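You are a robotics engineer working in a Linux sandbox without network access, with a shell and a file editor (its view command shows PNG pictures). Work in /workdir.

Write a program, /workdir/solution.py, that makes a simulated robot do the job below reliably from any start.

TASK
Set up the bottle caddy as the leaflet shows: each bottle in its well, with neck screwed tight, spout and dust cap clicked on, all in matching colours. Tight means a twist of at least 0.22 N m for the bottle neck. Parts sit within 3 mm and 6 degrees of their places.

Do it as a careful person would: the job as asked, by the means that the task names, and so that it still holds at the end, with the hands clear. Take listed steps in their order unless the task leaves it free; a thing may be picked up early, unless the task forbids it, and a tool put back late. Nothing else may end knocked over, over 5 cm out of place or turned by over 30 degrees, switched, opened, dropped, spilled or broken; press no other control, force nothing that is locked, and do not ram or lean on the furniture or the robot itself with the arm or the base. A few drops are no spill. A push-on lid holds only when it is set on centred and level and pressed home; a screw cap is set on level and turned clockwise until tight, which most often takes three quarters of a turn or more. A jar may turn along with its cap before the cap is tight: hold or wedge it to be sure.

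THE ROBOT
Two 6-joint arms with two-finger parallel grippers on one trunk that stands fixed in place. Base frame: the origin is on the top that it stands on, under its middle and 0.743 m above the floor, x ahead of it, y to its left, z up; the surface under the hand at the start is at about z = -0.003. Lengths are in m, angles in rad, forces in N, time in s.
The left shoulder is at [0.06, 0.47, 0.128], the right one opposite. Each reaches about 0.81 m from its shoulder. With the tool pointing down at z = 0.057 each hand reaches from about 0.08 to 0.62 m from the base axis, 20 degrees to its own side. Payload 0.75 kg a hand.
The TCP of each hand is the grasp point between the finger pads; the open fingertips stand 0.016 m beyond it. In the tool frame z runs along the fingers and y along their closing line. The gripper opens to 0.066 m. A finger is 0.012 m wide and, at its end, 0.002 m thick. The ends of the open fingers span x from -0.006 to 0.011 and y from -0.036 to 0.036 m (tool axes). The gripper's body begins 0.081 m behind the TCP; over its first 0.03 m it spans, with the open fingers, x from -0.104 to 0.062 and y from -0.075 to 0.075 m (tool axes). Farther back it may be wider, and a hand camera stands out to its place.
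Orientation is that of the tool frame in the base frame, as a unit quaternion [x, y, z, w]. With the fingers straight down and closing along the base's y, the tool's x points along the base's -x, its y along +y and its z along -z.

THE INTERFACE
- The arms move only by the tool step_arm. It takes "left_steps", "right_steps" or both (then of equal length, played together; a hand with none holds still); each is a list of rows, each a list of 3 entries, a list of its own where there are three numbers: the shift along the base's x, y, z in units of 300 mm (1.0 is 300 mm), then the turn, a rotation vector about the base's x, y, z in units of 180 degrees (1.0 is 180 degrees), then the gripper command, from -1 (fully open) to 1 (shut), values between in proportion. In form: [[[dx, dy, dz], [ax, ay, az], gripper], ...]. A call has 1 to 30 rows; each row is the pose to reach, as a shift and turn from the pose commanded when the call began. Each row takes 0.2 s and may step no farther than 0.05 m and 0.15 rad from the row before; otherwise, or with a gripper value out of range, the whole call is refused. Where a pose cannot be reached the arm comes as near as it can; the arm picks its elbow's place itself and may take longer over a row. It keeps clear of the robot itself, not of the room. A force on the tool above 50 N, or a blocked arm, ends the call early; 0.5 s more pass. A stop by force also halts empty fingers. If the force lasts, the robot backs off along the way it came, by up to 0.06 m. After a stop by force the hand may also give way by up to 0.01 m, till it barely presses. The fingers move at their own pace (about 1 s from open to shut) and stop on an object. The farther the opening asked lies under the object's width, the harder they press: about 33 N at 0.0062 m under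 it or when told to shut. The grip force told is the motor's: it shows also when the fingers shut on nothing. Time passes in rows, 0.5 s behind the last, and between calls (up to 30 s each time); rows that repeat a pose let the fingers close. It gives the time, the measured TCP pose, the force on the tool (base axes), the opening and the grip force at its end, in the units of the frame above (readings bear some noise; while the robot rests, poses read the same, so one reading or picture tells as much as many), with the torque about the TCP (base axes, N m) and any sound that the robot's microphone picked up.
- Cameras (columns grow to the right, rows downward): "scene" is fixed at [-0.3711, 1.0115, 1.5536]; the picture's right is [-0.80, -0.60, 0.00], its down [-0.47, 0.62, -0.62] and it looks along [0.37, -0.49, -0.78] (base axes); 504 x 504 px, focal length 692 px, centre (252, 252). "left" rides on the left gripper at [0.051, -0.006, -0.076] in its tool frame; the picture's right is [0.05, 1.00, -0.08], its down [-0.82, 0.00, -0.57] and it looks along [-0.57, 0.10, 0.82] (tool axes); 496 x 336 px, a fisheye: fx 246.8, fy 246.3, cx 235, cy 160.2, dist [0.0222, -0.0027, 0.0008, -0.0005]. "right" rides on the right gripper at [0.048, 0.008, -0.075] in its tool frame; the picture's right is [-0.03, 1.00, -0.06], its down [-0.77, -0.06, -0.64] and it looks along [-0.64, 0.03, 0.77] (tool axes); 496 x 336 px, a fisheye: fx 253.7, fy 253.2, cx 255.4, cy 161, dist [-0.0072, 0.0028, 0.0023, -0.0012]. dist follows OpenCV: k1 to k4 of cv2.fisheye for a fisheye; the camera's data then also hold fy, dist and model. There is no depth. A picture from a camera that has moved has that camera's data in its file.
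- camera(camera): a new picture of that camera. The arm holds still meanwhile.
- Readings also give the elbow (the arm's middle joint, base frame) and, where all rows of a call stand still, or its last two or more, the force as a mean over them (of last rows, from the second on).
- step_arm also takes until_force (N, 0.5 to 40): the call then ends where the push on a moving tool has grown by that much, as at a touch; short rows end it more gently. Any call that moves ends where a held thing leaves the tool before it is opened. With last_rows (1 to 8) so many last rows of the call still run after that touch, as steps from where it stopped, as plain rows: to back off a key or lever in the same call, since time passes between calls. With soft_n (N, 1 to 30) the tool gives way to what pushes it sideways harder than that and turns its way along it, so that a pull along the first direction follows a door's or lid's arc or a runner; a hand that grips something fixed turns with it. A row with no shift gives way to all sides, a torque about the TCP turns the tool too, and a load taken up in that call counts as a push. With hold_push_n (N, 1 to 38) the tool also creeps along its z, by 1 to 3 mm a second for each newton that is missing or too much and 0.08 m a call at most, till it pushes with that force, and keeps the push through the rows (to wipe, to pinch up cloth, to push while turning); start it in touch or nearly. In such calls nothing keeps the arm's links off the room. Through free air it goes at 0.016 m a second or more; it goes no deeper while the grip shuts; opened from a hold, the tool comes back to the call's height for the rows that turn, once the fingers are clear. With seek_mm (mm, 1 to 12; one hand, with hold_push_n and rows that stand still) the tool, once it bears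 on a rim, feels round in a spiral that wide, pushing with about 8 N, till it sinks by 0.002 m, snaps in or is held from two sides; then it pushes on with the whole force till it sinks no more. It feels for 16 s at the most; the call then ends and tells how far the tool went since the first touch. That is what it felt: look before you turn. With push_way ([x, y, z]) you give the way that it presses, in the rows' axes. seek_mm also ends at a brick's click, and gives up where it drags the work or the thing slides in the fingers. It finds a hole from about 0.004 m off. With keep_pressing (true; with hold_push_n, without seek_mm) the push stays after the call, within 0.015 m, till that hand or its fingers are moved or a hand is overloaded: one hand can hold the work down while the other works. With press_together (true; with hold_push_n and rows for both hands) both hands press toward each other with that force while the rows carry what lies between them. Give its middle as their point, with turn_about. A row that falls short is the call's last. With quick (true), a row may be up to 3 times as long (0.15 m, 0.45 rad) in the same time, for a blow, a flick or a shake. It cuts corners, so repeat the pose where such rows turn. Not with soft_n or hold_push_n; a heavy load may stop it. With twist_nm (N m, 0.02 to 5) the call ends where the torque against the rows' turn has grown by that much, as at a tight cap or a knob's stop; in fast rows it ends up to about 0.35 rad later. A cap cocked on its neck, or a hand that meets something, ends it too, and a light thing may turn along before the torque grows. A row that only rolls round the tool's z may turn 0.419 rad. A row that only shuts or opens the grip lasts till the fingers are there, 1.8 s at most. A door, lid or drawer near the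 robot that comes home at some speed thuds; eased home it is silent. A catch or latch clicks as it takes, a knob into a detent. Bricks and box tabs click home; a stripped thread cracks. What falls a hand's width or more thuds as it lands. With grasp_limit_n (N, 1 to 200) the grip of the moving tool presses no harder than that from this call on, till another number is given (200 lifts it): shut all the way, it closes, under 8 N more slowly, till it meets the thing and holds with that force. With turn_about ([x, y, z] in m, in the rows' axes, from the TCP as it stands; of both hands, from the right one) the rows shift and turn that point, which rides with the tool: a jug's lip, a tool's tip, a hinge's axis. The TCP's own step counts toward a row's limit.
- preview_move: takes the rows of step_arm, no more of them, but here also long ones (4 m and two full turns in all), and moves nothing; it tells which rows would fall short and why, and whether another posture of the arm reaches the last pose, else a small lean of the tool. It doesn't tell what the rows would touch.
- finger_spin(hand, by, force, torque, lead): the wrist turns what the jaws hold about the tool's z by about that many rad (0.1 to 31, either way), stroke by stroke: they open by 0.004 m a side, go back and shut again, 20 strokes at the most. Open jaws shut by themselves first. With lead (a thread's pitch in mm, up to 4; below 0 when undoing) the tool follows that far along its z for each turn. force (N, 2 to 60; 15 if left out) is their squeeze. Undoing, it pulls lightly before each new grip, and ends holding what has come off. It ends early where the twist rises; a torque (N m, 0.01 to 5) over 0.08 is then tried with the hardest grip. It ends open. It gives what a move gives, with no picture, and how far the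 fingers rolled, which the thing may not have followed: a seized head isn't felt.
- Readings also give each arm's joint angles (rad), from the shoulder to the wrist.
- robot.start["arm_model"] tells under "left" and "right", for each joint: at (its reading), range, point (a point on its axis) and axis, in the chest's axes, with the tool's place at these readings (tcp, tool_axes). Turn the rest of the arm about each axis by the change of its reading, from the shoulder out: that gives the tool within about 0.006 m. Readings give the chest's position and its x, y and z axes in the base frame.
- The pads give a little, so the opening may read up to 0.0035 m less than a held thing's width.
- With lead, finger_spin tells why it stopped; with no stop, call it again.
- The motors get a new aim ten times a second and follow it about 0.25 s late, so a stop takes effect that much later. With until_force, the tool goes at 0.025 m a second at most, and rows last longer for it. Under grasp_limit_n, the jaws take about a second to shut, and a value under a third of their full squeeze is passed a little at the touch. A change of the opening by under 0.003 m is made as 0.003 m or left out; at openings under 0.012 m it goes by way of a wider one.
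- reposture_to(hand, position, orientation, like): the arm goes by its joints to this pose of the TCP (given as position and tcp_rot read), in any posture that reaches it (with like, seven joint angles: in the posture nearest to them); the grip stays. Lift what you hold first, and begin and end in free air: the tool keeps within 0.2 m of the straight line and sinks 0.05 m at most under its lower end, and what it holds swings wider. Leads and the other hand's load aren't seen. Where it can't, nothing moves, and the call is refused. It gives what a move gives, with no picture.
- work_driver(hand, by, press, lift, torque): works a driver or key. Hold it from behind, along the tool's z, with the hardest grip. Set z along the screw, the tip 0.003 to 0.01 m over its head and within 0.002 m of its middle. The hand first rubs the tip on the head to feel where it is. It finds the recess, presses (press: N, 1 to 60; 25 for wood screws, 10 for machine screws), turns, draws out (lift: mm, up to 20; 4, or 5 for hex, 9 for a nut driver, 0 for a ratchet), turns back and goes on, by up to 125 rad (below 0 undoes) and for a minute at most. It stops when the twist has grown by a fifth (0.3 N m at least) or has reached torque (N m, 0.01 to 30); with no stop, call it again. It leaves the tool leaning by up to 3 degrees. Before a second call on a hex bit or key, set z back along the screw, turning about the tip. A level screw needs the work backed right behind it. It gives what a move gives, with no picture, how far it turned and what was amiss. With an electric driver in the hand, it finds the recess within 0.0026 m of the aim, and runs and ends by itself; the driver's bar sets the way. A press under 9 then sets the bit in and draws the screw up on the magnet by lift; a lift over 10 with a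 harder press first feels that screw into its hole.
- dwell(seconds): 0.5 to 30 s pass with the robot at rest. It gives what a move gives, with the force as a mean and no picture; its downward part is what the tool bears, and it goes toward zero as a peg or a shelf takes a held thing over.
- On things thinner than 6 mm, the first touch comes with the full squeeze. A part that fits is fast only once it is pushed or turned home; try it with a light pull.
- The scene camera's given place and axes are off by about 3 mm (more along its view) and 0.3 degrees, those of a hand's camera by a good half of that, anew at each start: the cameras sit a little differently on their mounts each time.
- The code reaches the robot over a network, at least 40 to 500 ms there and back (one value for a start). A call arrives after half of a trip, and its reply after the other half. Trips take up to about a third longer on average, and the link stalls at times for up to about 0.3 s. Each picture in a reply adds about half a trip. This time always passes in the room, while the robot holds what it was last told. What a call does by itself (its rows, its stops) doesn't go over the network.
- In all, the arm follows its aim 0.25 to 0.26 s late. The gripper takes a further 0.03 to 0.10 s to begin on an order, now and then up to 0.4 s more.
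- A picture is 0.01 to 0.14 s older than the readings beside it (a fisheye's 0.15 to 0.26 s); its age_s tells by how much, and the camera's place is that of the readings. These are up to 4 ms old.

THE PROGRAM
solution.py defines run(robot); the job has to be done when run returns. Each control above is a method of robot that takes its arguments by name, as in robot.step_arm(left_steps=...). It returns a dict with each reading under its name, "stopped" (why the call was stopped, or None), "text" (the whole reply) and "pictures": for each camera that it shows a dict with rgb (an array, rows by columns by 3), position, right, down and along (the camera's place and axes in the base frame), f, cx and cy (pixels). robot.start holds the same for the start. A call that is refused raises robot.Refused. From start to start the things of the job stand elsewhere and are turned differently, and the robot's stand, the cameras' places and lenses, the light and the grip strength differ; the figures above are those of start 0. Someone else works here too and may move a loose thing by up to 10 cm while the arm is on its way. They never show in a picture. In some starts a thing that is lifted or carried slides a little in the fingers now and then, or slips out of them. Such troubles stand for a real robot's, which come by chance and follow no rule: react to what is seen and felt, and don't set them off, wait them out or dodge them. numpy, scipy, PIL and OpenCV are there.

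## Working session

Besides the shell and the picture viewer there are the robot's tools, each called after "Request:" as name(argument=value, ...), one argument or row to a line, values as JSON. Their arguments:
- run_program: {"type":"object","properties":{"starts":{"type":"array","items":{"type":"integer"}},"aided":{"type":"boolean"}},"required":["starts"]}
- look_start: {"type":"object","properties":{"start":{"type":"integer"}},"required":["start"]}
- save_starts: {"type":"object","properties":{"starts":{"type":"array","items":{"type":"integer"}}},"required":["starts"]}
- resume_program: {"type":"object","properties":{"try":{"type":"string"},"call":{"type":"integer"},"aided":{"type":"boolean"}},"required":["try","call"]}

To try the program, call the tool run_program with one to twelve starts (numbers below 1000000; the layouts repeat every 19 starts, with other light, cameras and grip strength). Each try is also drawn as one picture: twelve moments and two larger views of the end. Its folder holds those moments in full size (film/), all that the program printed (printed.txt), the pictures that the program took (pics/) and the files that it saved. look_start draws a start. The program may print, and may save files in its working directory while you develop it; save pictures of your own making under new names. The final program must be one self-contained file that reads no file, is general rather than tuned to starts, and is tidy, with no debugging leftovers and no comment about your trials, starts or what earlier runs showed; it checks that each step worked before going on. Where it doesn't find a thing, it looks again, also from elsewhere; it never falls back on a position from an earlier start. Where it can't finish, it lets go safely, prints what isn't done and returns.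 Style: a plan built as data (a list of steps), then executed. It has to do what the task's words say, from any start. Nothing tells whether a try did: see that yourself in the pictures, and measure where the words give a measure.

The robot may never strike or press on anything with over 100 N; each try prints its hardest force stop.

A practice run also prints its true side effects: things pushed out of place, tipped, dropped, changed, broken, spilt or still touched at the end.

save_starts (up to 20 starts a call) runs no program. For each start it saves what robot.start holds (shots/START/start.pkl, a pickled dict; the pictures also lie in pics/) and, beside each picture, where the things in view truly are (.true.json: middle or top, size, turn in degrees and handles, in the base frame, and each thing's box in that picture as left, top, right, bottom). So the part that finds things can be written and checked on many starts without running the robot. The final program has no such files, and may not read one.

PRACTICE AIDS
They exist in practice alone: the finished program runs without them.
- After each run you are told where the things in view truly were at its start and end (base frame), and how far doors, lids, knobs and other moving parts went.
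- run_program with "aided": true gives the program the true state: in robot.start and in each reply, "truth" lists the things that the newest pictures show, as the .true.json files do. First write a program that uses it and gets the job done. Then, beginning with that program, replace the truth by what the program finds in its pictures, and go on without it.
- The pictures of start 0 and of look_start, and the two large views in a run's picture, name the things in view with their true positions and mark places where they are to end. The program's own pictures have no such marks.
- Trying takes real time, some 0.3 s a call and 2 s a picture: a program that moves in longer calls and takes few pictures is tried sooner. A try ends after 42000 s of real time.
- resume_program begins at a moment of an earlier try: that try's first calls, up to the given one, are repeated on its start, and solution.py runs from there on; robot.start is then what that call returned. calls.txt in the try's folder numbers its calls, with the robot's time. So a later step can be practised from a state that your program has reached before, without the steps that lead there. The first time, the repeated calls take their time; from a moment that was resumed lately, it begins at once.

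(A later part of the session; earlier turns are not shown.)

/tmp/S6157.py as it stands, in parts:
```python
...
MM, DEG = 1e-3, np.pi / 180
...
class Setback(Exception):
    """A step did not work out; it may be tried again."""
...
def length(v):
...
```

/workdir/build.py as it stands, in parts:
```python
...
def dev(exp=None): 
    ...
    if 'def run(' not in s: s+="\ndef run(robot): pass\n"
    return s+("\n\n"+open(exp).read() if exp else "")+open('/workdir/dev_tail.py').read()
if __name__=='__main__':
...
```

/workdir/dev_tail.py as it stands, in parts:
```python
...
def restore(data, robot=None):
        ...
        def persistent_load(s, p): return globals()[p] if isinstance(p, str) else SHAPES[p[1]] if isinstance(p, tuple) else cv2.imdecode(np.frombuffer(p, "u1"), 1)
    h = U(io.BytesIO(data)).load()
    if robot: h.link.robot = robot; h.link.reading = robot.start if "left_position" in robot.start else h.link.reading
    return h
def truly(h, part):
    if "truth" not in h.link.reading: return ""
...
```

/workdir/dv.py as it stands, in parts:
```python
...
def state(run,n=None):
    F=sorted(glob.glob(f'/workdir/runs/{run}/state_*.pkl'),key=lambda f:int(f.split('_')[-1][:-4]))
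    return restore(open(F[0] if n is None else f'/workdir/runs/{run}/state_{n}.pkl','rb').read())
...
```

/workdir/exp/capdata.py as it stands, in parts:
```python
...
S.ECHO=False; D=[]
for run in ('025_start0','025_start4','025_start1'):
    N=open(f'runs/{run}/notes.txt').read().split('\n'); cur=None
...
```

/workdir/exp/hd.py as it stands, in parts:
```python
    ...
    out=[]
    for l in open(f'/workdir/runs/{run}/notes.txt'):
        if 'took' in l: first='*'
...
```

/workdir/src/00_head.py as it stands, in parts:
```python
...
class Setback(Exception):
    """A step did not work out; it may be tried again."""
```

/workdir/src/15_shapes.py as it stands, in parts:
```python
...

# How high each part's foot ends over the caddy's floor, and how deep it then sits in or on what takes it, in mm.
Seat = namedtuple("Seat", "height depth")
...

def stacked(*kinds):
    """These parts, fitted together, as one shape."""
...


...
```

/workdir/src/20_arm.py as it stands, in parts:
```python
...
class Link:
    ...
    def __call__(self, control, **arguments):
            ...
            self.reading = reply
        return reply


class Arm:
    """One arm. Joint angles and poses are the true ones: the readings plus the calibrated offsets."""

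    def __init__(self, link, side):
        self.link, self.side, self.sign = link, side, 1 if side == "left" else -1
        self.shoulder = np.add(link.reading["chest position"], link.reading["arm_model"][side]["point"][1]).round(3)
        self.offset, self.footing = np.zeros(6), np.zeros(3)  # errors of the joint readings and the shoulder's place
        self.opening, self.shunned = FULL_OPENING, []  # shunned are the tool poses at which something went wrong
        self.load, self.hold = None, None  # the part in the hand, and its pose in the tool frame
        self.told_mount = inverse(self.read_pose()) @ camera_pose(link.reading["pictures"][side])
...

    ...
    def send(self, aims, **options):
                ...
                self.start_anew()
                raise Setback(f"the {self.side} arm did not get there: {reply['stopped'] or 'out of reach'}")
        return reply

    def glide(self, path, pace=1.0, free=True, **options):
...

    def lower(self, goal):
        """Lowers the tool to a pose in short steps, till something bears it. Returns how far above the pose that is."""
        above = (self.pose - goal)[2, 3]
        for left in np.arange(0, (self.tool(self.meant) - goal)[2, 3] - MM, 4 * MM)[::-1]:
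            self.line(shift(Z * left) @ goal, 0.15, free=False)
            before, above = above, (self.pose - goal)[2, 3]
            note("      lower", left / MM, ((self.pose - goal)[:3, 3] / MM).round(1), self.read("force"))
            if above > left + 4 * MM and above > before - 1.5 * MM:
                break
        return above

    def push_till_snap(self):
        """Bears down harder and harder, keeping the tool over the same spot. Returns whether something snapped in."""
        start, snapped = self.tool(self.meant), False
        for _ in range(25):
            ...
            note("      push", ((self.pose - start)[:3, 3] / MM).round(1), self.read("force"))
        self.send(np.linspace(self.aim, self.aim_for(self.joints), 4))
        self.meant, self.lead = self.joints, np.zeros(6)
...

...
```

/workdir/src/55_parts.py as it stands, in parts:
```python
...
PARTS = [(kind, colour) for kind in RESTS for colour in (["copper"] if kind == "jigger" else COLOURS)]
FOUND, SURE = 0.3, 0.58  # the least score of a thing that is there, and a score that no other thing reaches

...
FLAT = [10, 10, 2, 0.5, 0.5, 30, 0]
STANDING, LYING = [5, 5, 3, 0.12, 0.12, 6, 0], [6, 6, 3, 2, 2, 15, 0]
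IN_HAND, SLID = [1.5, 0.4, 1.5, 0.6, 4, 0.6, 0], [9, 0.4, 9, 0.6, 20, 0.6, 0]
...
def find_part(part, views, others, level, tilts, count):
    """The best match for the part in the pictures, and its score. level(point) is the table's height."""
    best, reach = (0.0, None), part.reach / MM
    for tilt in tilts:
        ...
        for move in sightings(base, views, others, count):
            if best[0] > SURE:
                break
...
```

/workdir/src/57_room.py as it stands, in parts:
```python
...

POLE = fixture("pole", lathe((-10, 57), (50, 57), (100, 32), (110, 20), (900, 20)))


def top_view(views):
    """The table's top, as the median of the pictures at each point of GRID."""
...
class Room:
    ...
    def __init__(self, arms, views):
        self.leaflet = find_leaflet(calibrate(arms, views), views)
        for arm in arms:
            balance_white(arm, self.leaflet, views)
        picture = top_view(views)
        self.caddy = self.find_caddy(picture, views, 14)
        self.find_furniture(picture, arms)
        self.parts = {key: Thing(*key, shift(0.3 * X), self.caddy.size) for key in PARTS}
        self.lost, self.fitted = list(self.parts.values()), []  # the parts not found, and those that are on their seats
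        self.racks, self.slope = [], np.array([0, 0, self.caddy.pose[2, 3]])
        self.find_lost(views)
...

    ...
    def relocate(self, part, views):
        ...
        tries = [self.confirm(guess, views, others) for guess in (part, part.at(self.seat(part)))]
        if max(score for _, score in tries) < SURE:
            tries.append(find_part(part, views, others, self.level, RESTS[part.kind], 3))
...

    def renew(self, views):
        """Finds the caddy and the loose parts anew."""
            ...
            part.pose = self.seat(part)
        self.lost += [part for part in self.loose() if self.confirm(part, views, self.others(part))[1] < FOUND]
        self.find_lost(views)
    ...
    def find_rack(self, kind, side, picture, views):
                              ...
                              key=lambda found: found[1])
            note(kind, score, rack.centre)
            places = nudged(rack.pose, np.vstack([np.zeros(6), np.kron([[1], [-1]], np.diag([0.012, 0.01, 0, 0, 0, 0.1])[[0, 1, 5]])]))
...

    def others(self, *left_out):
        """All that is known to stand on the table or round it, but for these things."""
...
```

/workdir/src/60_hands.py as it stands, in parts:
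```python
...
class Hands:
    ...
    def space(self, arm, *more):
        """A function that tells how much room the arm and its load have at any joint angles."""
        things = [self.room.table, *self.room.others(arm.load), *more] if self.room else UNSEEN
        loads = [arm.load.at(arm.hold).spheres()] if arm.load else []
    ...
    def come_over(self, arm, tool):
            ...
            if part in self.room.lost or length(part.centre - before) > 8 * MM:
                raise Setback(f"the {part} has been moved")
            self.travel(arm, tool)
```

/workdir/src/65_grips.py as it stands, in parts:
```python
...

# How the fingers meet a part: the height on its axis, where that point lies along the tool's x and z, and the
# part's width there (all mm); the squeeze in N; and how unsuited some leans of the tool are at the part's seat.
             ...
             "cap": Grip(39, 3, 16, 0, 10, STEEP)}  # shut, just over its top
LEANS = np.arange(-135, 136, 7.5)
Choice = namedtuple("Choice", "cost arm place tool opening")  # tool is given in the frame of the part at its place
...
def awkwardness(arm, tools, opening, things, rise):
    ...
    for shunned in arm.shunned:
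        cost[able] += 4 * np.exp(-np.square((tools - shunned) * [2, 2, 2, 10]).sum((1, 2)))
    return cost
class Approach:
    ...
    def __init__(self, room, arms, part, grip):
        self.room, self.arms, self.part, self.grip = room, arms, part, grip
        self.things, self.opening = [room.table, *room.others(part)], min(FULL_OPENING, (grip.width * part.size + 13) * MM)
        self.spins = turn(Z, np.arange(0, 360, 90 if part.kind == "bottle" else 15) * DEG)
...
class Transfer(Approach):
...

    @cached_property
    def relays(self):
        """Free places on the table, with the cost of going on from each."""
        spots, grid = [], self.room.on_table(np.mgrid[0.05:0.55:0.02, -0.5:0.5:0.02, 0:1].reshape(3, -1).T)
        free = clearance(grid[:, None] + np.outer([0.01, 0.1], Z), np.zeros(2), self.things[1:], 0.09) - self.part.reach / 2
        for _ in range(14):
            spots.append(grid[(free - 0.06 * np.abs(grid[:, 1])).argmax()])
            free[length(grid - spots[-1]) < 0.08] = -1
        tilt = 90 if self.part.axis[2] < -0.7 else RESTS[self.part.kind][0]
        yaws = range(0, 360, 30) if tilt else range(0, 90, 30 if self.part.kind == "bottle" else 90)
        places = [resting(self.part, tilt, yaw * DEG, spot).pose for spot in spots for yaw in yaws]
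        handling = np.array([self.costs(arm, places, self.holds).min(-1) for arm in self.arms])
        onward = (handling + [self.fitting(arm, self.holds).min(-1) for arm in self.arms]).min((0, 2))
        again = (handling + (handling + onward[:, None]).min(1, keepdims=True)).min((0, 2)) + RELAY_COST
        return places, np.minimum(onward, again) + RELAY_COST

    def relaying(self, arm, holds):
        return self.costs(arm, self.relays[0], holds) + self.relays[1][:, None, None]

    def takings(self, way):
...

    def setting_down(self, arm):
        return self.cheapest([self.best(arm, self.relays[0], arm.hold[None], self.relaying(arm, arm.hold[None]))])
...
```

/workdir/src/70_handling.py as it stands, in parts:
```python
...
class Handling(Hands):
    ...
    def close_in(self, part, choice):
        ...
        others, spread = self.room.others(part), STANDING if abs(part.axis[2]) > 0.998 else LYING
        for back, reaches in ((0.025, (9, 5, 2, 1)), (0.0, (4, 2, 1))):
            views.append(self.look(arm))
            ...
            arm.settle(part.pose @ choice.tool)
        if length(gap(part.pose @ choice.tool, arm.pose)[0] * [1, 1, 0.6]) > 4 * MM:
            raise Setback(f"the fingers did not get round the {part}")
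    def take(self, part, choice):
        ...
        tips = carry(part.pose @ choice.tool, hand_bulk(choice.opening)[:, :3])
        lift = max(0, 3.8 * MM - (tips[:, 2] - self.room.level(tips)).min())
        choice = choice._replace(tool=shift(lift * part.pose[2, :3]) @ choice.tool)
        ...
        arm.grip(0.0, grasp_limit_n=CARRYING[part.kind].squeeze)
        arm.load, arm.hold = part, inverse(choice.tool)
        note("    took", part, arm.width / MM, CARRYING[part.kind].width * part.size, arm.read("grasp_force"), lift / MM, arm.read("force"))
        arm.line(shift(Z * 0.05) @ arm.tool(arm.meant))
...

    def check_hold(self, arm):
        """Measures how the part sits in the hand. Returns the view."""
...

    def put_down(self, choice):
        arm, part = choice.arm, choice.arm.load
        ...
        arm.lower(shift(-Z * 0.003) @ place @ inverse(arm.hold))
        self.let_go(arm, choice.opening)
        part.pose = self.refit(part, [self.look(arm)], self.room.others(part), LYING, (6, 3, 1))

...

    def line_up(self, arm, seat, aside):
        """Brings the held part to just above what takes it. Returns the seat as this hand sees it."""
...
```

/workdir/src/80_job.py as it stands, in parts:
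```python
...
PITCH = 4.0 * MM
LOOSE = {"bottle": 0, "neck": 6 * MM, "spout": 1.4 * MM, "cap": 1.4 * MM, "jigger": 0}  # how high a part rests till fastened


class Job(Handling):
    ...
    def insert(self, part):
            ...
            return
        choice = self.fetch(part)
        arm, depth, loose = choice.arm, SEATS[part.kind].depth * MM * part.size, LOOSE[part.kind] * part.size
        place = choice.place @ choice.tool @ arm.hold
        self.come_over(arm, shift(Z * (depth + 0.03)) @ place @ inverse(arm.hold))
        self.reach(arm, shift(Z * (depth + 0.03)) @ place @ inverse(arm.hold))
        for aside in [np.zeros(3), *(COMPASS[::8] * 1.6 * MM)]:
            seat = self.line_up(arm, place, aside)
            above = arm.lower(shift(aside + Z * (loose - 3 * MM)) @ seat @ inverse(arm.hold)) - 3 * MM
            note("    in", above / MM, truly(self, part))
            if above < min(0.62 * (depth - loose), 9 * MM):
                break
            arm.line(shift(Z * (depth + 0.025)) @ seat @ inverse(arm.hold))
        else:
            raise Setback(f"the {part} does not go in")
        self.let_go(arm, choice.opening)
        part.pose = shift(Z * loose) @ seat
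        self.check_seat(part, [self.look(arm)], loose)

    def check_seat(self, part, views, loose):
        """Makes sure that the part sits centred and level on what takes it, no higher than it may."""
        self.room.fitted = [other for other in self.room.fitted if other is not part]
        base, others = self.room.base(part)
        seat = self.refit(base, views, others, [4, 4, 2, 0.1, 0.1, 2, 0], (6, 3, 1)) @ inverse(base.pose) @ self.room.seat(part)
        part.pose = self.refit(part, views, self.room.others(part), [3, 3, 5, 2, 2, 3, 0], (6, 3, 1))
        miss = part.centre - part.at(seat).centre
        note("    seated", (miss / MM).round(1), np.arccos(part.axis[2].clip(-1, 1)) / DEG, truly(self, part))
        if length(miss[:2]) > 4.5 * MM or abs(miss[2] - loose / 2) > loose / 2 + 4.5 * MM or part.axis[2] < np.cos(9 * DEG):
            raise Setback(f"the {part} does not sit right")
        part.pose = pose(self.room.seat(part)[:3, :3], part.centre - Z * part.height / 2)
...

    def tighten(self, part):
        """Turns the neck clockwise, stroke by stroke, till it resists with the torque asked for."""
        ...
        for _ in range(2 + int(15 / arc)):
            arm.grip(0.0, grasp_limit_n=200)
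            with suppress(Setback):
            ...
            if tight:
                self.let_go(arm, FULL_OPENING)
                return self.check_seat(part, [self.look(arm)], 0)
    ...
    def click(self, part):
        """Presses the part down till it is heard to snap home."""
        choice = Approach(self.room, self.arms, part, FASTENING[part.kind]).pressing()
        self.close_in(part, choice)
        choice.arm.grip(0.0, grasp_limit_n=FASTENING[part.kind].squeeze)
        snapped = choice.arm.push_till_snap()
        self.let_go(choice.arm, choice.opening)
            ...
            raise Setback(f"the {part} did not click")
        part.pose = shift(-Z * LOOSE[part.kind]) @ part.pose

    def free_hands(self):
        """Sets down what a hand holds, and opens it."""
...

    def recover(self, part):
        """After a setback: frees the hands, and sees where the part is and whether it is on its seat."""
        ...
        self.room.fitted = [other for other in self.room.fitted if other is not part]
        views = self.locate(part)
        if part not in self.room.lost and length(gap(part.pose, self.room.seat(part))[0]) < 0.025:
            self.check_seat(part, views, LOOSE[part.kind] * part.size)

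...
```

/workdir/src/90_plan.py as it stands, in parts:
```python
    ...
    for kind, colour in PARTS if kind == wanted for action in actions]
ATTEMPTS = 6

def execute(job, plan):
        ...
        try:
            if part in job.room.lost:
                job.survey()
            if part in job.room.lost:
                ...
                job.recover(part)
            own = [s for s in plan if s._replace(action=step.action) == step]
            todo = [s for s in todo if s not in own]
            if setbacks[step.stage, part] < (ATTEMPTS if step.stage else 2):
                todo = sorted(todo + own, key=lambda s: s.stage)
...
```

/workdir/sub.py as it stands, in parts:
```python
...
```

```bash
cd /workdir && cat > /tmp/ed.py <<'E'
from sub import *
cut('20','    def lower(self, goal):','    def push_till_snap','''    def lower(self, goal):
        """Lowers the tool in short steps to a pose, or till something bears it."""
        asked, above = (self.tool(self.meant) - goal)[2, 3], (self.pose - goal)[2, 3]
        while above > MM:
            asked -= np.clip(above, 2 * MM, 4 * MM)
            self.line(shift(Z * asked) @ goal, 0.15, free=False)
            above = (self.pose - goal)[2, 3]
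            note("      lower", asked / MM, ((self.pose - goal)[:3, 3] / MM).round(1), self.read("force"))
            if above - asked > (2.5 * MM if self.read("force")[2] > 7.5 else 8 * MM):
                break

''')
# room
sub('57','''        for arm in arms:
            base = block(160, 110, 0, 6, x=-48) + lathe((0, 106), (24, 106), (24, 86), (100, 86), (175, 72))
            self.fixtures.append(fixture("base", base + block(60, 55, 0, 80, x=-110), shift(arm.shoulder * [1, 1, 0])))
''','''        self.fixtures += [fixture("base", ARM_BASE, shift(arm.shoulder * [1, 1, 0])) for arm in arms]
        self.guards = [fixture("guard", ARM_GUARD, shift(arm.shoulder * [1, 1, 0])) for arm in arms]
''')
sub('57','''(110, 20), (900, 20)))
''','''(110, 20), (900, 20)))
ARM_BASE = block(160, 110, 0, 6, x=-48) + block(60, 55, 0, 80, x=-110) + lathe((0, 106), (24, 106), (24, 86), (100, 86), (175, 72))
ARM_GUARD = [[section(-10, 78, 26, 19), section(73, 87, 26, 19)]]  # the robot keeps its hands out of this round a base
''')
sub('57','''    def others(self, *left_out):''','''    def obstacles(self, part):
        return [self.table, *self.guards, *self.others(part)]

    def others(self, *left_out):''')
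cut('57','    def renew(self, views):','        self.lost += [part for part in self.loose()','''    def move_caddy(self, place):
        for thing in [*self.fitted, self.caddy]:
            thing.pose = place @ inverse(self.caddy.pose) @ thing.pose

    def follow_caddy(self, views):
        """Keeps track of the caddy, which creeps as it is worked on."""
        found, score = fit(self.caddy, views, self.others(self.caddy), [3, 3, 0, 0, 0, 1.5, 0], (9, 5, 2, 1))
        note("    caddy", round(score, 2), ((found.centre - self.caddy.centre) / MM).round(1), gap(found.pose, turn(Z, -np.pi / 2))[1][2] / DEG)
        if score > FOUND:
            self.move_caddy(found.pose)

    def renew(self, views):
        """Finds the caddy and the loose parts anew."""
        guesses = [self.caddy]
        with suppress(Setback):
            guesses.append(self.caddy.at(self.find_caddy(top_view(views), views, 44).pose))
        self.move_caddy(max((fit(guess, views, self.others(self.caddy), FLAT) for guess in guesses), key=lambda t: t[1])[0].pose)
''')
sub('60','[self.room.table, *self.room.others(arm.load), *more]','[*self.room.obstacles(arm.load), *more]')
# grips
cut('65','# How the fingers meet','LEANS = np.arange','''# How the fingers meet a part: the height on its axis, where that point lies along the tool's x and z, the part's width
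# there and the opening (all mm); the squeeze in N; and how unsuited some leans of the tool are at the part's seat.
# A lean is the angle between tool and part in degrees, above 0 where the camera is on the side of the part's top.
Grip = namedtuple("Grip", "height x z width opening squeeze leans")
ANY_LEAN, STEEP = {-90: 14, -45: 4, 0: 0, 45: 0.5, 60: 2, 90: 11}, {-45: 30, -15: 2, 0: 0, 15: 2, 30: 7, 60: 30}
CARRYING = {"bottle": Grip(70, 3, 6, 47.7, 64, 200, {-90: 9, -45: 2.5, 0: 0, 45: 2.5, 90: 9}),
            "neck": Grip(9, 2, 10, 47.3, 66, 15, {-90: 20, -45: 3, -5: 0, 5: 1, 20: 30, 50: 30, 65: 12, 90: 20}),
            "spout": Grip(17.5, 3, 8, 23.6, 37, 15, ANY_LEAN),
            "cap": Grip(20, 3, 11.5, 15.5, 29, 2.5, ANY_LEAN),
            "jigger": Grip(84, 3, 6, 41, 56, 15, {-90: 20, -45: 4, -10: 0, 5: 1, 30: 6, 90: 20})}
FASTENING = {"neck": Grip(11, 1, 10, 47.3, 66, 27, {-30: 30, 0: 0, 30: 30}),
             "spout": Grip(30, 3, 13, 9.8, 22, 10, STEEP),  # round the tube, with the fingertips over the collar
             "cap": Grip(39, 3, 16, 0, 13, 10, STEEP)}  # shut, just over its top
''')
sub('65','[room.table, *room.others(part)], min(FULL_OPENING, (grip.width * part.size + 13) * MM)','room.obstacles(part), grip.opening * MM')
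sub('65','cost[able] += 4 * np.exp','cost[able] += 7 * np.exp')
cut('65','''    @cached_property
    def relays''','        handling = np.array(','''    @cached_property
    def spots(self):
        """The most open spots on the table."""
        spots, grid = [], self.room.on_table(np.mgrid[0.05:0.55:0.02, -0.5:0.5:0.02, 0:1].reshape(3, -1).T)
        free = clearance(grid[:, None] + np.outer([0.01, 0.1], Z), np.zeros(2), self.things[1:], 0.09) - self.part.reach / 2
        for _ in range(14):
            spots.append(grid[(free - 0.06 * np.abs(grid[:, 1])).argmax()])
            free[length(grid - spots[-1]) < 0.08] = -1
        return spots

    def places(self, tilt):
        yaws = range(0, 360, 30) if tilt else range(0, 90, 30 if self.part.kind == "bottle" else 90)
        return [resting(self.part, tilt, yaw * DEG, spot).pose for spot in self.spots for yaw in yaws]

    @cached_property
    def relays(self):
        """Places where the part can rest, with the cost of going on from each."""
        places = self.places(90 if self.part.axis[2] < -0.7 else RESTS[self.part.kind][0])
''')
cut('65','    def setting_down(self, arm):',None,'''    def setting_down(self, arm, *choices):
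        """Where the arm is to set the part down: where it rests well or, failing that, as it hangs in the hand."""
        hold, places = arm.hold[None], self.places(np.arccos(-arm.hold[2, 2].clip(-1, 1)) / DEG)
        choices += (self.best(arm, self.relays[0], hold, self.relaying(arm, hold)),
                    self.best(arm, self.relays[0], hold, self.costs(arm, self.relays[0], hold) + 0.6 * TOO_AWKWARD),
                    self.best(arm, places, hold, self.costs(arm, places, hold) / 10 + 0.9 * TOO_AWKWARD))
        return self.cheapest(choices)

    def leaving(self, arm):
        """Where the arm is to put the part as it now holds it."""
        choice = self.best(arm, [self.room.seat(self.part)], arm.hold[None], self.fitting(arm, arm.hold[None]))
        return choice if choice.cost < 1.6 * RELAY_COST else self.setting_down(arm, choice)
''')
sub('00','''    """A step did not work out; it may be tried again."""''','''    """A step did not work out; it may be tried again."""


class Surprise(Setback):
    """Something lies otherwise than the step was planned for, and it is known how."""''')
sub('60','raise Setback(f"the {part} has been moved")','raise (Setback if part in self.room.lost else Surprise)(f"the {part} has been moved")')
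# handling
cut('70','        for back, reaches in ((0.025','        if length(gap(part.pose @ choice.tool, arm.pose)[0] * [1, 1, 0.6])','''        for back, reaches in ((0.022, (9, 5, 2, 1)), (0.0, (4, 2, 1))):
            views.append(self.look(arm))
            part.pose = self.refit(part, views, others, spread, reaches)
            note("      open end", part.kind == "cap" and open_end(part, views, others))
            if part.kind == "cap" and not back and part not in self.room.fitted and open_end(part, views, others) < 0:
                part.pose = flipped(part).pose
                raise Surprise(f"the {part} lies the other way round")
            arm.settle(shift(Z * 4 * MM) @ part.pose @ choice.tool @ shift(-Z * back))
        part.pose = self.refit(part, [views[-1], self.look(arm)], others, spread)
        if length(gap(part.pose @ choice.tool, arm.pose)[0][:2]) > 2 * MM:
            arm.settle(shift(Z * 4 * MM) @ part.pose @ choice.tool)
        arm.lower(part.pose @ choice.tool)
''')
sub('70','(tips[:, 2] - self.room.level(tips)).min())','tips[:, 2].min() + part.bottom)')
sub('70','''        arm.load, arm.hold = part, inverse(choice.tool)
''','''        arm.load, arm.hold, arm.match = part, inverse(choice.tool), SURE
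''')
sub('20','''        self.load, self.hold = None, None  # the part in the hand, and its pose in the tool frame''',
'''        self.load = self.hold = self.match = None  # the part in the hand, its pose in the tool frame and that pose's score''')
cut('70','    def check_hold(self, arm):','    def put_down','''    def check_hold(self, arm, *others):
        """Measures how the part sits in the hand. Returns the view."""
        part, view = arm.load, self.look(arm)
        if not holds_on(arm):
            raise Setback(f"the {part} is not in the hand")
        held, axes, pivot = part.at(part.pose), view.tool[:3, :3], view.tool @ shift(Z * 8 * MM)
        if part.kind == "cap":
            held.shape = squashed(part.shape, np.clip(1 - arm.width / (CARRYING["cap"].width * MM * part.size), 0, 0.4))
        found, score = fit(held, [view], others, IN_HAND, (4, 2, 1, 0.6), axes)
        if score < 0.7 * arm.match:
            guesses = pivot @ turn(Y, np.array([0, -20, 20]) * DEG) @ inverse(pivot) @ part.pose
            slid = max((fit(held.at(guess), [view], others, SLID, (9, 5, 2, 1, 0.6), axes) for guess in guesses), key=lambda t: t[1])
            note("    slid?", score, slid[1], arm.match)
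            if slid[1] > max(score + 0.15, 0.75 * arm.match):
                found, score = slid
        note("    hold", part, round(score, 2), ((found.centre - part.centre) @ axes / MM).round(1), (gap(found.pose, part.pose)[1] @ axes / DEG).round(1), snap(found, view, others))
        if score > FOUND / 2:
            part.pose, arm.match = same_turn(part, found), max(score, 0.9 * arm.match)
        view.hold = arm.hold = inverse(view.tool) @ part.pose
        return view

    def let_go(self, arm, opening, part=None):
        """Opens the fingers and draws them back; first sideways, off the part, if that has gone along with one of them."""
        if arm.load:
            arm.load.pose, arm.load = arm.pose @ arm.hold, None
        arm.grip(opening)
        tool = arm.tool(arm.meant)
        if part:
            found, score = fit(part, [self.look(arm)], self.room.others(part), [2, 9, 2, 4, 2, 2, 0], (10, 5, 2, 1), tool[:3, :3])
            aside = carry(inverse(arm.pose), found.centre)[1]
            note("    released", score, aside / MM)
            if score > FOUND and abs(aside) > 4.5 * MM:
                arm.line(tool @ shift(Y * 0.75 * aside), 0.2, free=False)
        arm.line(tool @ shift(-Z * 0.04))

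''')
sub('70','        self.let_go(arm, choice.opening)\n','        self.let_go(arm, choice.opening, part)\n')
cut('70','    def line_up(self, arm, seat, aside):',None,'''    def enter(self, arm, place, aside):
        """Lines the held part up over what takes it, and lowers it. Returns whether it is seen to go in."""
        part = arm.load
        base, others = self.room.base(part)
        offset, depth, loose = inverse(base.pose) @ place, SEATS[part.kind].depth * MM * part.size, SEATS[part.kind].loose * MM
        for height, reaches in ((0.016, (9, 5, 2, 1)), (0.008, (4, 2, 1)), (0.004, (3, 1.5, 1))):
            base.pose = self.refit(base, [self.check_hold(arm, base)], others, IN_CADDY, reaches)
            seat = shift(aside) @ base.pose @ offset
            arm.settle(shift(Z * (depth + height)) @ seat @ inverse(arm.hold), arm.hold[:3, 3])
        hold = arm.hold
        for height in np.linspace(depth, loose - 3 * MM, 2 + int(depth / 0.014))[1:]:
            arm.lower(shift(Z * height) @ seat @ inverse(hold))
            self.check_hold(arm, base)
            miss, rest = gap(part.pose, seat)[0], max(height, loose)
            note("    in", height / MM, (miss / MM).round(1), np.arccos(part.axis[2].clip(-1, 1)) / DEG, truly(self, part))
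            if miss[2] > rest + min(0.62 * (depth - rest), 9 * MM) or length(miss[:2]) > 6 * MM:
                arm.line(shift(Z * (depth + 0.025)) @ seat @ inverse(hold))
                return False
        return True
''')
sub('55','STANDING, LYING = [5, 5, 3, 0.12, 0.12, 6, 0], [6, 6, 3, 2, 2, 15, 0]','STANDING, LYING, IN_CADDY = [5, 5, 3, 0.12, 0.12, 6, 0], [6, 6, 3, 2, 2, 15, 0], [4, 4, 2, 0.1, 0.1, 2, 0]')
cut('15','# How high each part','def stacked','''# In mm: how high each part's foot ends over the caddy's floor, how deep it then sits in or on what takes it,
# and how much higher it rests till it is fastened.
Seat = namedtuple("Seat", "height depth loose")
SEATS = {"bottle": Seat(0, 24.3, 0), "neck": Seat(95, 11.4, 5), "spout": Seat(129.2, 12, 1.4), "cap": Seat(153, 29.8, 1.4),
         "jigger": Seat(0, 11, 0)}


''')
# job
sub('80','''LOOSE = {"bottle": 0, "neck": 6 * MM, "spout": 1.4 * MM, "cap": 1.4 * MM, "jigger": 0}  # how high a part rests till fastened
''','')
cut('80','''        choice = self.fetch(part)''','    def tighten','''        choice = self.fetch(part)
        arm, place = choice.arm, choice.place @ choice.tool @ choice.arm.hold
        above = shift(Z * (SEATS[part.kind].depth + 30) * MM) @ place @ inverse(arm.hold)
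        self.come_over(arm, above)
        self.reach(arm, above)
        if not any(self.enter(arm, place, aside) for aside in [np.zeros(3), *(COMPASS[::8] * 1.6 * MM)]):
            raise Setback(f"the {part} does not go in")
        self.let_go(arm, choice.opening, part)
        self.check_seat(part, [self.look(arm)], SEATS[part.kind].loose * MM)

    def check_seat(self, part, views, loose):
        """Makes sure that the part sits centred and level on what takes it, no higher than it may."""
        self.room.fitted = [other for other in self.room.fitted if other is not part]
        base, others = self.room.base(part)
        seat = self.refit(base, views, others, IN_CADDY, (6, 3, 1)) @ inverse(base.pose) @ self.room.seat(part)
        guesses = [part, part.at(shift(Z * loose) @ seat)]
        found, score = max((fit(guess, views, [base, *(t for t in others if t is not part)], [3, 3, 5, 2, 2, 3, 0], (6, 3, 1))
                            for guess in guesses), key=lambda t: t[1])
        miss = found.centre - part.at(seat).centre
        note("    seated", round(score, 2), (miss / MM).round(1), np.arccos(found.axis[2].clip(-1, 1)) / DEG, snap(found, views[0], [base]), truly(self, part))
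        if (score < PLAIN or length(miss[:2]) > 4.5 * MM or abs(miss[2] - loose / 2) > loose / 2 + 4.5 * MM
                or found.axis[2] < np.cos(9 * DEG)):
            raise Setback(f"the {part} does not sit right")
        part.pose = pose(seat[:3, :3], found.centre - Z * part.height / 2)
        self.room.follow_caddy(views)
        self.room.fitted.append(part)

''')
sub('55','FOUND, SURE = 0.3, 0.58  # the least score of a thing that is there, and a score that no other thing reaches',
 'FOUND, PLAIN, SURE = 0.3, 0.38, 0.58  # the least scores of a thing that is there, that is in plain view, that is no other thing')
sub('80','arm.grip(0.0, grasp_limit_n=200)','arm.grip(0.0, grasp_limit_n=FASTENING["neck"].squeeze)')
sub('80','self.let_go(arm, FULL_OPENING)','self.let_go(arm, FULL_OPENING, part)')
sub('80','shift(-Z * LOOSE[part.kind])','shift(-Z * SEATS[part.kind].loose * MM)')
sub('80','views, LOOSE[part.kind] * part.size)','views, SEATS[part.kind].loose * MM)')
E
PYTHONPATH=. python3 /tmp/ed.py; grep -n "max((fit\|max(tries\|key=lambda" src/*.py | cut -c1-150
```

```text
src/55_parts.py:16:    return sorted((v for v in views if v.sees(point[None], others)[0]), key=lambda v: length(v.eye - point))[:count]
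src/55_parts.py:101:            guess, score = fit(max(tries, key=lambda t: t[1])[0], close, others, spread, (5, 3, 1))
src/55_parts.py:104:            best = max(best, (score, guess), key=lambda b: b[0])
src/57_room.py:146:        found, score = max(tries, key=lambda pair: pair[1])
src/57_room.py:170:        self.move_caddy(max((fit(guess, views, self.others(self.caddy), FLAT) for guess in guesses), key=lambda t: t[1])[0].pose)
src/57_room.py:193:            rack, score = max((fit(rack, nearest(views, rack.centre, [], 7), self.others(), FLAT, (9, 5, 2)) for rack in racks),
src/57_room.py:194:                              key=lambda found: found[1])
src/60_hands.py:90:            arm, tool, *_ = max(options, key=lambda option: worth(*option))
src/65_grips.py:76:        choice = min(choices, key=lambda choice: choice.cost)
src/65_grips.py:96:        choice, arc = min(found, key=lambda pair: pair[0].cost)
src/70_handling.py:65:            slid = max((fit(held.at(guess), [view], others, SLID, (9, 5, 2, 1, 0.6), axes) for guess in guesses), key=lambda t: 
src/80_job.py:17:        choice = min(now.takings(later.relaying), key=lambda choice: choice.cost)
src/80_job.py:43:        found, score = max((fit(guess, views, [base, *(t for t in others if t is not part)], [3, 3, 5, 2, 2, 3, 0], (6, 3, 1))
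src/80_job.py:44:                            for guess in guesses), key=lambda t: t[1])
src/90_plan.py:35:                todo = sorted(todo + own, key=lambda s: s.stage)
```

```bash
cd /workdir && cat > /tmp/ed.py <<'E'
from sub import *
open('src/45_sight.py','a').write('''

def best_of(matches):
    return max(matches, key=lambda match: match[1])
''')
sub('55','max(tries, key=lambda t: t[1])[0]','best_of(tries)[0]')
sub('55','best, reach = (0.0, None), part.reach / MM','found, best, reach = None, 0.0, part.reach / MM')
sub('55','if best[0] > SURE','if best > SURE')
cut('55','            best = max(best, (score, guess)',None,'''            found, best = best_of([(found, best), (guess, score)])
    if found and part.kind == "cap" and open_end(found, nearest(views, found.centre, others, 7), others) < 0:
        found = flipped(found)
    return found, best
''')
sub('57','max(tries, key=lambda pair: pair[1])','best_of(tries)')
sub('57','if max(score for _, score in tries) < SURE','if best_of(tries)[1] < SURE')
sub('57','max((fit(guess, views, self.others(self.caddy), FLAT) for guess in guesses), key=lambda t: t[1])','best_of(fit(guess, views, self.others(self.caddy), FLAT) for guess in guesses)')
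cut('57','            rack, score = max((fit(rack','            note(kind, score','''            rack, score = best_of(fit(rack, nearest(views, rack.centre, [], 7), self.others(), FLAT, (9, 5, 2)) for rack in racks)
''')
sub('70','max((fit(held.at(guess), [view], others, SLID, (9, 5, 2, 1, 0.6), axes) for guess in guesses), key=lambda t: t[1])','best_of(fit(held.at(guess), [view], others, SLID, (9, 5, 2, 1, 0.6), axes) for guess in guesses)')
cut('80','        guesses = [part, part.at(shift(Z * loose)','        miss = found.centre','''        guesses, others = [part, part.at(shift(Z * loose) @ seat)], [base, *(thing for thing in others if thing is not part)]
        found, score = best_of(fit(guess, views, others, [3, 3, 5, 2, 2, 3, 0], (6, 3, 1)) for guess in guesses)
''')
sub('20','''        return reply


class Arm:''','''        return reply

    @property
    def snapped(self):
        """Whether a snap was heard during the last move."""
        return "snap" in self.reading["text"]


class Arm:''')
sub('20','while above > MM:','while above > MM and not self.link.snapped:')
cut('20','        start, snapped = self.tool(self.meant), False','        self.send(np.linspace(self.aim','''        start = self.tool(self.meant)
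        for _ in range(25):
            sunk = (start - self.pose)[2, 3]
            if self.link.snapped or sunk > 14 * MM or length(self.read("force")) > 40:
                break
            self.send([self.aim + self.joints_for(shift(-Z * (sunk + 3.5 * MM)) @ start) - self.joints])
            note("      push", ((self.pose - start)[:3, 3] / MM).round(1), self.read("force"))
        snapped = self.link.snapped
''')
sub('20','''or 'out of reach'}")
        return reply
''','''or 'out of reach'}")
''')
sub('70','''            arm.lower(shift(Z * height) @ seat @ inverse(hold))
''','''            arm.lower(shift(Z * height) @ seat @ inverse(hold))
            if self.link.snapped:
                self.room.fastened.append(part)
                break
''')
sub('57','''        self.lost, self.fitted = list(self.parts.values()), []  # the parts not found, and those that are on their seats
''','''        self.lost, self.fitted, self.fastened = list(self.parts.values()), [], []  # fitted are the parts on their seats
''')
sub('80','''        """Presses the part down till it is heard to snap home."""
''','''        """Presses the part down till it is heard to snap home."""
''')
cut('80','        snapped = choice.arm.push_till_snap()','    def free_hands','''        if choice.arm.push_till_snap():
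            self.room.fastened.append(part)
        self.let_go(choice.arm, choice.opening)
        note("    clicked", truly(self, part))
        if part not in self.room.fastened:
            raise Setback(f"the {part} did not click")

    def perform(self, action, part):
        if part in self.room.fastened:
            return
        if self.busy.load not in (None, part):
            raise Setback(f"a hand still holds the {self.busy.load}")
        if part in self.room.lost:
            self.survey()
        if part in self.room.lost:
            raise Setback(f"the {part} is nowhere to be seen")
        getattr(self, action)(part)

''')
cut('80','    def recover(self, part):','        views = self.locate(part)','''    def recover(self, part, thorough):
        """After a setback: frees the hands, and sees where the part is and whether it is on its seat."""
        self.busy.shunned = self.busy.shunned[-3:] + [self.busy.pose]
        self.free_hands()
        if part in self.room.fastened:
            return
        self.room.fitted = [other for other in self.room.fitted if other is not part]
        if thorough:
            self.survey()
''')
cut('90','        try:\n            if part in job.room.lost','            own = [s for s in plan','''        try:
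            job.perform(step.action, part)
            todo.remove(step)
        except Setback as setback:
            print(f"{step.action} {part}: {setback}")
            note("SETBACK", step.action, part, setback)
            setbacks[step.stage, part] += 1
            count = setbacks[step.stage, part]
            if isinstance(setback, Surprise) and count < ATTEMPTS:
                continue
            with suppress(Setback):
                job.recover(part, thorough=count % 3 == 2)
''')
sub('90','if setbacks[step.stage, part] < (ATTEMPTS','if count < (ATTEMPTS')
sub('90','ATTEMPTS = 6','ATTEMPTS = 8')
sub('dev_tail.py','''    h = U(io.BytesIO(data)).load()
''','''    h = U(io.BytesIO(data)).load()
    if not hasattr(h.room, "guards"):
        h.room.guards = [fixture("guard", ARM_GUARD, shift(a.shoulder * [1, 1, 0])) for a in h.arms]; h.room.fastened = []
''')
E
PYTHONPATH=. python3 /tmp/ed.py; cat > /tmp/q.py <<'E'
from dv import *
import re
S.ECHO=False
for run in ('025_start0','025_start4'):
    N=open(f'runs/{run}/notes.txt').read().split('\n'); cps=sorted(int(f.split('_')[-1][:-4]) for f in glob.glob(f'runs/{run}/state_*.pkl'))
    for j,l in enumerate(N):
        if ' seated' in l:
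            m=re.match(r'\[(\d+)\]\s+refit (\w+) (\w+) (\d)',N[j-1]); i=int(m[1])
            if m[4]!='1': continue
            h=state(run,min(c for c in cps+[cps[-1]+10**4] if c>=i) if i<=cps[-1] else cps[-1]); v=viewsof(run,h,i,i)[i]; p=h.room.parts[m[3],m[2]]; h.link.reading={k:x for k,x in h.link.reading.items() if k!='truth'}; S.NOTES.clear()
            try: Job.check_seat(h,p,[v],SEATS[p.kind].loose*MM)
            except Setback as e: S.NOTES.append('FAIL')
            tc=[t['turn'] if 'turn' in t else t.get('yaw') for t in v.truth if 'caddy' in t['name']]
            print(i,p,' |'.join(re.sub(r'\s+',' ',n[4:] if n!='FAIL' else n).split('#')[0] for n in S.NOTES if 'refit' not in n),S.NOTES[0].split()[5],tc)
E
./py /tmp/q.py
```

```text
116 green bottle  seated 0.82 [ 0.7 -0.2 -1.3] 0.4375  | caddy 0.63 [ 0.3 -0.7 -0. ] -1.375 0.64 []
155 orange bottle  seated 0.86 [ 1.2 -0.5 0.3] 0.3461  | caddy 0.67 [ 0.1 -0.3 0. ] -1.569 0.68 []
202 red bottle  seated 0.85 [0. 0.4 1.1] 0.3757  | caddy 0.54 [ 0.5 -0. -0. ] -1.778 0.55 []
274 yellow bottle  seated 0.61 [ 1.4 -3.3 1.8] 1.561  | caddy 0.52 [-0. 1.2 -0. ] -1.646 0.53 []
308 green neck  seated 0.75 [0.5 0.1 4.3] 0.2798  | caddy 0.21 [-0.3 0.9 0. ] -1.565 0.85 []
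346 green neck  seated 0.69 [-0.4 0.5 -0.3] 1.073  | caddy 0.67 [-0.1 -0.7 -0. ] -1.571 0.89 []
387 orange neck  seated 0.72 [ 0.2 -0.8 6.1] 1.296  | caddy 0.44 [-0.8 0.8 0. ] -1.373 0.71 []
432 orange neck  seated 0.67 [-0.6 0.7 0.7] 1.14  | caddy 0.64 [ 0.3 -0.9 -0. ] -1.613 0.88 []
477 red neck  seated 0.65 [ 0.1 -0.7 5.7] 1.451  | caddy 0.52 [-0.9 -0.4 -0. ] -1.503 0.83 []
523 red neck  seated 0.75 [-0.2 -0.1 -0.4] 0.5139  | caddy 0.65 [-1.5 -0.6 0. ] -1.578 0.88 []
553 yellow neck  seated 0.55 [-0.1 -0.3 5.7] 1.079  | caddy 0.61 [-0.5 -0.6 -0. ] -1.542 0.89 []
599 yellow neck  seated 0.61 [ 0.4 -0.2 -0.5] 0.883  | caddy 0.59 [-0.3 -1. 0. ] -1.617 0.8 []
640 green spout  seated 0.71 [-0. -0.1 2.4] 0.9041  | caddy 0.5 [-1.2 0.7 0. ] -1.503 0.49 []
746 orange spout  seated 0.39 [0.2 0.8 0.8] 0.8407  | caddy 0.59 [-1.4 -0.3 0. ] -1.561 0.7 []
824 red spout  seated 0.55 [ 0.5 -0.8 3.2] 0.6309  | caddy 0.57 [-0.8 -0.9 0. ] -1.582 0.66 []
894 yellow spout  seated 0.54 [ 1.1 -0.5 2.4] 0.3841  | caddy 0.45 [-1.1 -0. 0. ] -1.592 0.75 []
989 green cap  seated 0.28 [ 2.5 -2.2 0.3] 0.7792  |FAIL 0.7 []
1044 orange cap  seated 0.84 [ 0.2 0.1 -0.2] 1.195  | caddy 0.42 [-0.2 0.3 0. ] -1.615 0.88 []
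1237 red cap  seated 0.86 [0. 0.2 0.8] 1.352  | caddy 0.51 [ 1.9 0.1 -0. ] -2.028 0.76 []
1427 yellow cap  seated 0.71 [ 0.9 -0.5 1.5] 0.4906  | caddy 0.57 [-0.2 -0.5 0. ] -1.556 0.83 []
1497 copper jigger  seated 0.59 [ 0.6 -1.4 -0.8] 0.4386  | caddy 0.47 [-0.3 0.4 -0. ] -1.588 0.42 []
151 green bottle  seated 0.84 [ 0.1 0.8 -1.3] 0.1812  | caddy 0.6 [ 0.6 0.4 -0. ] -1.395 0.61 []
187 orange bottle  seated 0.85 [-0.2 0.7 0.8] 0.3595  | caddy 0.6 [ 1. 1.1 -0. ] -1.825 0.67 []
237 red bottle  seated 0.56 [-0.2 -0.1 0.8] 0.9583  | caddy 0.53 [ 0.8 -0.7 -0. ] -1.561 0.55 []
290 yellow bottle  seated 0.69 [ 0.9 -0.2 2.1] 0.2081  | caddy 0.58 [-0.7 -0.7 0. ] -1.635 0.58 []
328 green neck  seated 0.71 [ 0.1 -0.7 4.1] 0.8595  | caddy 0.31 [-0.2 -0. 0. ] -1.384 0.88 []
367 green neck  seated 0.72 [-0.8 0. -0.3] 1.064  | caddy 0.62 [ 0.6 -0.4 -0. ] -1.533 0.86 []
405 orange neck  seated 0.68 [ 0.4 -1.5 5.5] 0.4347  | caddy 0.09 [-0. 0. -0.] -1.903 0.76 []
453 orange neck  seated 0.66 [-0.8 0.1 -0.6] 1.207  | caddy 0.62 [ 0.4 0. -0. ] -1.653 0.84 []
496 red neck  seated 0.68 [ 0. -0.9 5.5] 1.754  | caddy 0.54 [-1.1 0.1 -0. ] -1.633 0.89 []
544 red neck  seated 0.63 [ 0.1 0.2 -0.5] 0.4317  | caddy 0.54 [-1.1 -1.2 -0. ] -1.541 0.84 []
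580 yellow neck  seated 0.58 [0.1 0.9 6.2] 1.396  | caddy 0.55 [-1. -0.8 -0. ] -1.728 0.9 []
624 yellow neck  seated 0.59 [-0.1 -0. 0.3] 0.8826  | caddy 0.42 [-0.8 -1.6 -0. ] -1.5 0.8 []
703 orange spout  seated 0.58 [-0.4 -0.8 2.1] 0.5529  | caddy 0.35 [-1.8 0.3 0. ] -1.967 0.76 []
775 red spout  seated 0.68 [ 0.9 -0.8 3.1] 0.7472  | caddy 0.56 [-1.2 -0.8 0. ] -1.73 0.57 []
851 yellow spout  seated 0.5 [ 0.2 -0. 2.2] 0.8183  | caddy 0.6 [-1. -0.3 0. ] -1.814 0.77 []
1047 orange cap  seated 0.25 [ 1.4 -3.8 -4.4] 1.067  |FAIL 0.66 []
1124 red cap  seated 0.22 [-3.8 2.5 1.4] 0.424  |FAIL 0.7 []
1237 red cap  seated 0.24 [-4.3 -2.5 -0.6] 0.8301  |FAIL 0.64 []
1326 orange cap  seated 0.76 [-0.4 -0.8 0.8] 0.6238  | caddy 0.43 [-1.6 0. -0. ] -1.708 0.75 []
1645 copper jigger  seated 0.7 [ 1.6 -0.5 -2. ] 0.6049  | caddy 0.44 [ 0.4 -1.2 -0. ] -2.16 0.39 []
```

```bash
cd /workdir && cat exp/dry.py; cat exp/det.py | head -30; (time ./py exp/det.py 7 9 1) 2>&1 | tail -20 | cut -c1-200
```

```text
from dv import *
S.ECHO=False; S.DRY=True; S.JOINT_DROOP*=0; S.JOINT_PLAY*=0
S.fit=lambda t,*a,**k:(t.at(t.pose),.9); S.Room.missing=lambda s,v:[]; S.colour_share=lambda *a:1.; S.snap=lambda *a:''; S.open_end=lambda *a:1.
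class Dry:
    class Refused(Exception): pass
    def __init__(s,n):
        s.start=readlog(f'007_start{n}')[0]; s.start.pop('truth',0); s.r=dict(s.start); l=Link(s); s.a={k:Arm(l,k) for k in('left','right')}; l.reading=s.r; s.t=0; s.turned={}; s.h=None; s.calls=0; s.pics=0
    def put(s,k,T):
        a=s.a[k]; s.r[k+'_position']=T[:3,3]; s.r[k+'_tcp_rot']=Rotation.from_matrix(T[:3,:3]).as_quat(); s.r[k+'_joint angles']=np.insert(a.joints_for(T)*[-a.sign,1,1,-a.sign,1,-a.sign],2,0)
    def reposture_to(s,hand,position,orientation,like): s.t+=1; s.put(hand,pose(Rotation.from_quat(orientation).as_matrix(),position)); return {**s.r,'stopped':None,'text':''}
    def step_arm(s,**kw):
        text=''; s.calls+=1; S.LOG.append(0)
        for k,a in s.a.items():
            if k+'_steps' not in kw: continue
            R=kw[k+'_steps']; assert 0<len(R)<=30; P=np.array([[0,0,0]]+[r[0] for r in R])*.3; Q=Rotation.from_rotvec(np.array([[0,0,0]]+[r[1] for r in R])*np.pi)
            assert length(np.diff(P,axis=0)).max()<.05 and (Q[1:]*Q[:-1].inv()).magnitude().max()<.15,'row too long'
            m,w,g=R[-1]; s.t+=len(R)*.2+.9; T=a.read_pose(); T=pose(turn(w,np.pi)[:3,:3]@T[:3,:3],T[:3,3]+np.array(m)*.3); s.put(k,T); wd=(1-g)*.033; s.r[k+'_moment']=np.zeros(3)
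            if g==1:
                p=s.part; wd=CARRYING[p.kind].width*MM*p.size
                if p in s.h.room.fitted:
                    if p.kind=='neck':
                        s.turned[p]=s.turned.get(p,0)+(-w[2]*np.pi+.3)%(2*np.pi)-.3; s.r[k+'_moment']=-T[:3,2]*(.1+.4*(s.turned[p]>9.6))
                    elif m[2]<0: text='snap'
            s.r[k+'_gripper_width']=wd
        return {**s.r,'stopped':None,'text':text}
    def camera(s,camera):
        s.t+=.5; s.pics+=1; a=s.a[camera]; C=a.read_pose()@a.told_mount
        return {'pictures':{camera:{**s.start['pictures'][camera],'position':C[:3,3],'right':C[:3,0],'down':C[:3,1],'along':C[:3,2]}}}
def dry(n,hook=None):
    r=Dry(n); S.NOTES.clear(); S.LOG.clear(); h=r.h=Job(r); t=time.time()
    for a in h.arms: h.travel(a,stance(a,*HOME))
    h.room=pickle.load(open(f'/tmp/r{n}.pkl','rb'))[2]
    if hook: hook(h)
    for name in ('clear','insert','tighten','click'):
        def f(part,g=getattr(h,name)): r.part=part; return g(part)
        setattr(h,name,f)
    try: u=execute(h,PLAN); h.withdraw()
    finally: open(f'/tmp/dry{n}.txt','w').write('\n'.join(S.NOTES))
    print(n,'undone',len(u),'sim',round(r.t),'cpu',round(time.time()-t),'calls',r.calls,'pics',r.pics,'takes',sum('took' in x for x in S.NOTES),flush=True); return h
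if __name__=='__main__':
    for n in map(int,sys.argv[1:]): dry(n)
from dv import *
S.ECHO=False
for n in map(int,sys.argv[1:]):
    link,arms,V,P=cached(f'007_start{n}'); S.ECHO=False; S.calibrate=lambda *a:P; t=time.time(); S.NOTES.clear(); R=Room(arms,V); pickle.dump((arms,V,R),open(f'/tmp/r{n}.pkl','wb'))
    print(n,round(time.time()-t),round(R.caddy.size,3),' '.join(x.split()[4][1:4] for x in S.NOTES if 'found' in x),''.join(c[0] for c in R.wells),[str(p) for p in R.lost],flush=True)
7 24 1.083 .74 .76 .70 .70 .83 .92 .82 .87 .80 .75 .82 .83 .77 .72 .75 .97 .76 gory []
9 48 1.028 .68 .47 .74 .62 .66 .64 .80 .74 .55 .87 .51 .79 .40 .76 .46 .84 .60 .47 .55 .51 .40 .49 .40 gory []
1 26 0.933 .64 .66 .71 .77 .74 .84 .75 .92 .85 .88 .55 .84 .45 .83 .85 .94 .64 .55 .45 gory []

real	1m38.038s
user	1m36.092s
sys	0m1.509s
```

```bash
cd /workdir && sed -i "s/s.r=dict(s.start); l=Link(s)/s.r=dict(s.start,text=''); l=Link(s)/" exp/dry.py && (./py exp/dry.py 7 1 > /tmp/d1.txt 2>&1 & ./py exp/dry.py 9 > /tmp/d2.txt 2>&1; wait); tail -15 /tmp/d1.txt /tmp/d2.txt 2>/dev/null| cut -c1-200 || true; tail -n 15 /tmp/d1.txt | cut -c1-200; tail -n 15 /tmp/d2.txt | cut -c1-200
```

```text
tighten green neck: the green neck does not sit right
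tighten orange neck: the orange neck does not sit right
tighten red neck: the red neck does not sit right
tighten yellow neck: the yellow neck does not sit right
7 undone 0 sim 2079 cpu 64 calls 755 pics 391 takes 24
1 undone 0 sim 1821 cpu 39 calls 656 pics 330 takes 23
tighten green neck: the green neck does not sit right
tighten orange neck: the orange neck does not sit right
tighten red neck: the red neck does not sit right
tighten yellow neck: the yellow neck does not sit right
insert orange cap: there is no room to handle the orange cap
insert orange cap: there is no room to handle the orange cap
insert orange cap: there is no room to handle the orange cap
insert orange cap: there is no room to handle the orange cap
insert orange cap: there is no room to handle the orange cap
insert orange cap: there is no room to handle the orange cap
insert orange cap: there is no room to handle the orange cap
insert orange cap: there is no room to handle the orange cap
9 undone 2 sim 2719 cpu 131 calls 879 pics 493 takes 23
```

```bash
cd /workdir && cat > /tmp/q.py <<'E'
from dv import *
S.ECHO=False
arms,V,R=pickle.load(open('/tmp/r9.pkl','rb')); p=R.parts['cap','orange']; print(p.centre,p.axis)
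print([(t['name'],t['centre']) for t in truths(V) if 'cap' in t['name'] or 'rack' in t['name']])
print([(str(q),q.centre.round(3)) for q in R.parts.values() if q.kind=='cap'])
close=nearest(V,p.centre,[],4); save('a',np.hstack([zoom(v,Thing('bottle','x',p.pose),(),300,[p]) for v in close]))
E
./py /tmp/q.py; grep -n "orange cap" /tmp/dry9.txt | head
```

```text
[ 0.4594 -0.0292 -0.0089] [-0.6443  0.7551 -0.1211]
[('dust cap', [0.227, 0.019, -0.001]), ('dust cap', [0.596, 0.313, -0.001]), ('dust cap', [0.494, 0.159, -0.001])]
[('green cap', array([ 0.23 ,  0.021, -0.006])), ('orange cap', array([ 0.459, -0.029, -0.009])), ('red cap', array([ 0.497,  0.164, -0.008])), ('yellow cap', array([ 0.284,  0.376, -0.006]))]
48:[21] STEP clear orange cap 
1334:[627] STEP insert orange cap None
1335:[627]     choice orange cap [318.7, 444.4, 321.9, 54.6] right -120
1336:[627] SETBACK insert orange cap there is no room to handle the orange cap
1340:[631] relocate orange cap [0.9, 0.9] [ 0.4594 -0.0292 -0.0089] [ 0.4594 -0.0292 -0.0089] [-0.6443  0.7551 -0.1211] ['', '', '']
1506:[710] STEP insert orange cap None
1507:[710]     choice orange cap [318.7, 487.3, 321.9, 54.6] right -120
1508:[710] SETBACK insert orange cap there is no room to handle the orange cap
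1548:[752] relocate orange cap [0.9, 0.9] [ 0.4594 -0.0292 -0.0089] [ 0.4594 -0.0292 -0.0089] [-0.6443  0.7551 -0.1211] ['', '', '']
1549:[752] STEP insert orange cap None
```

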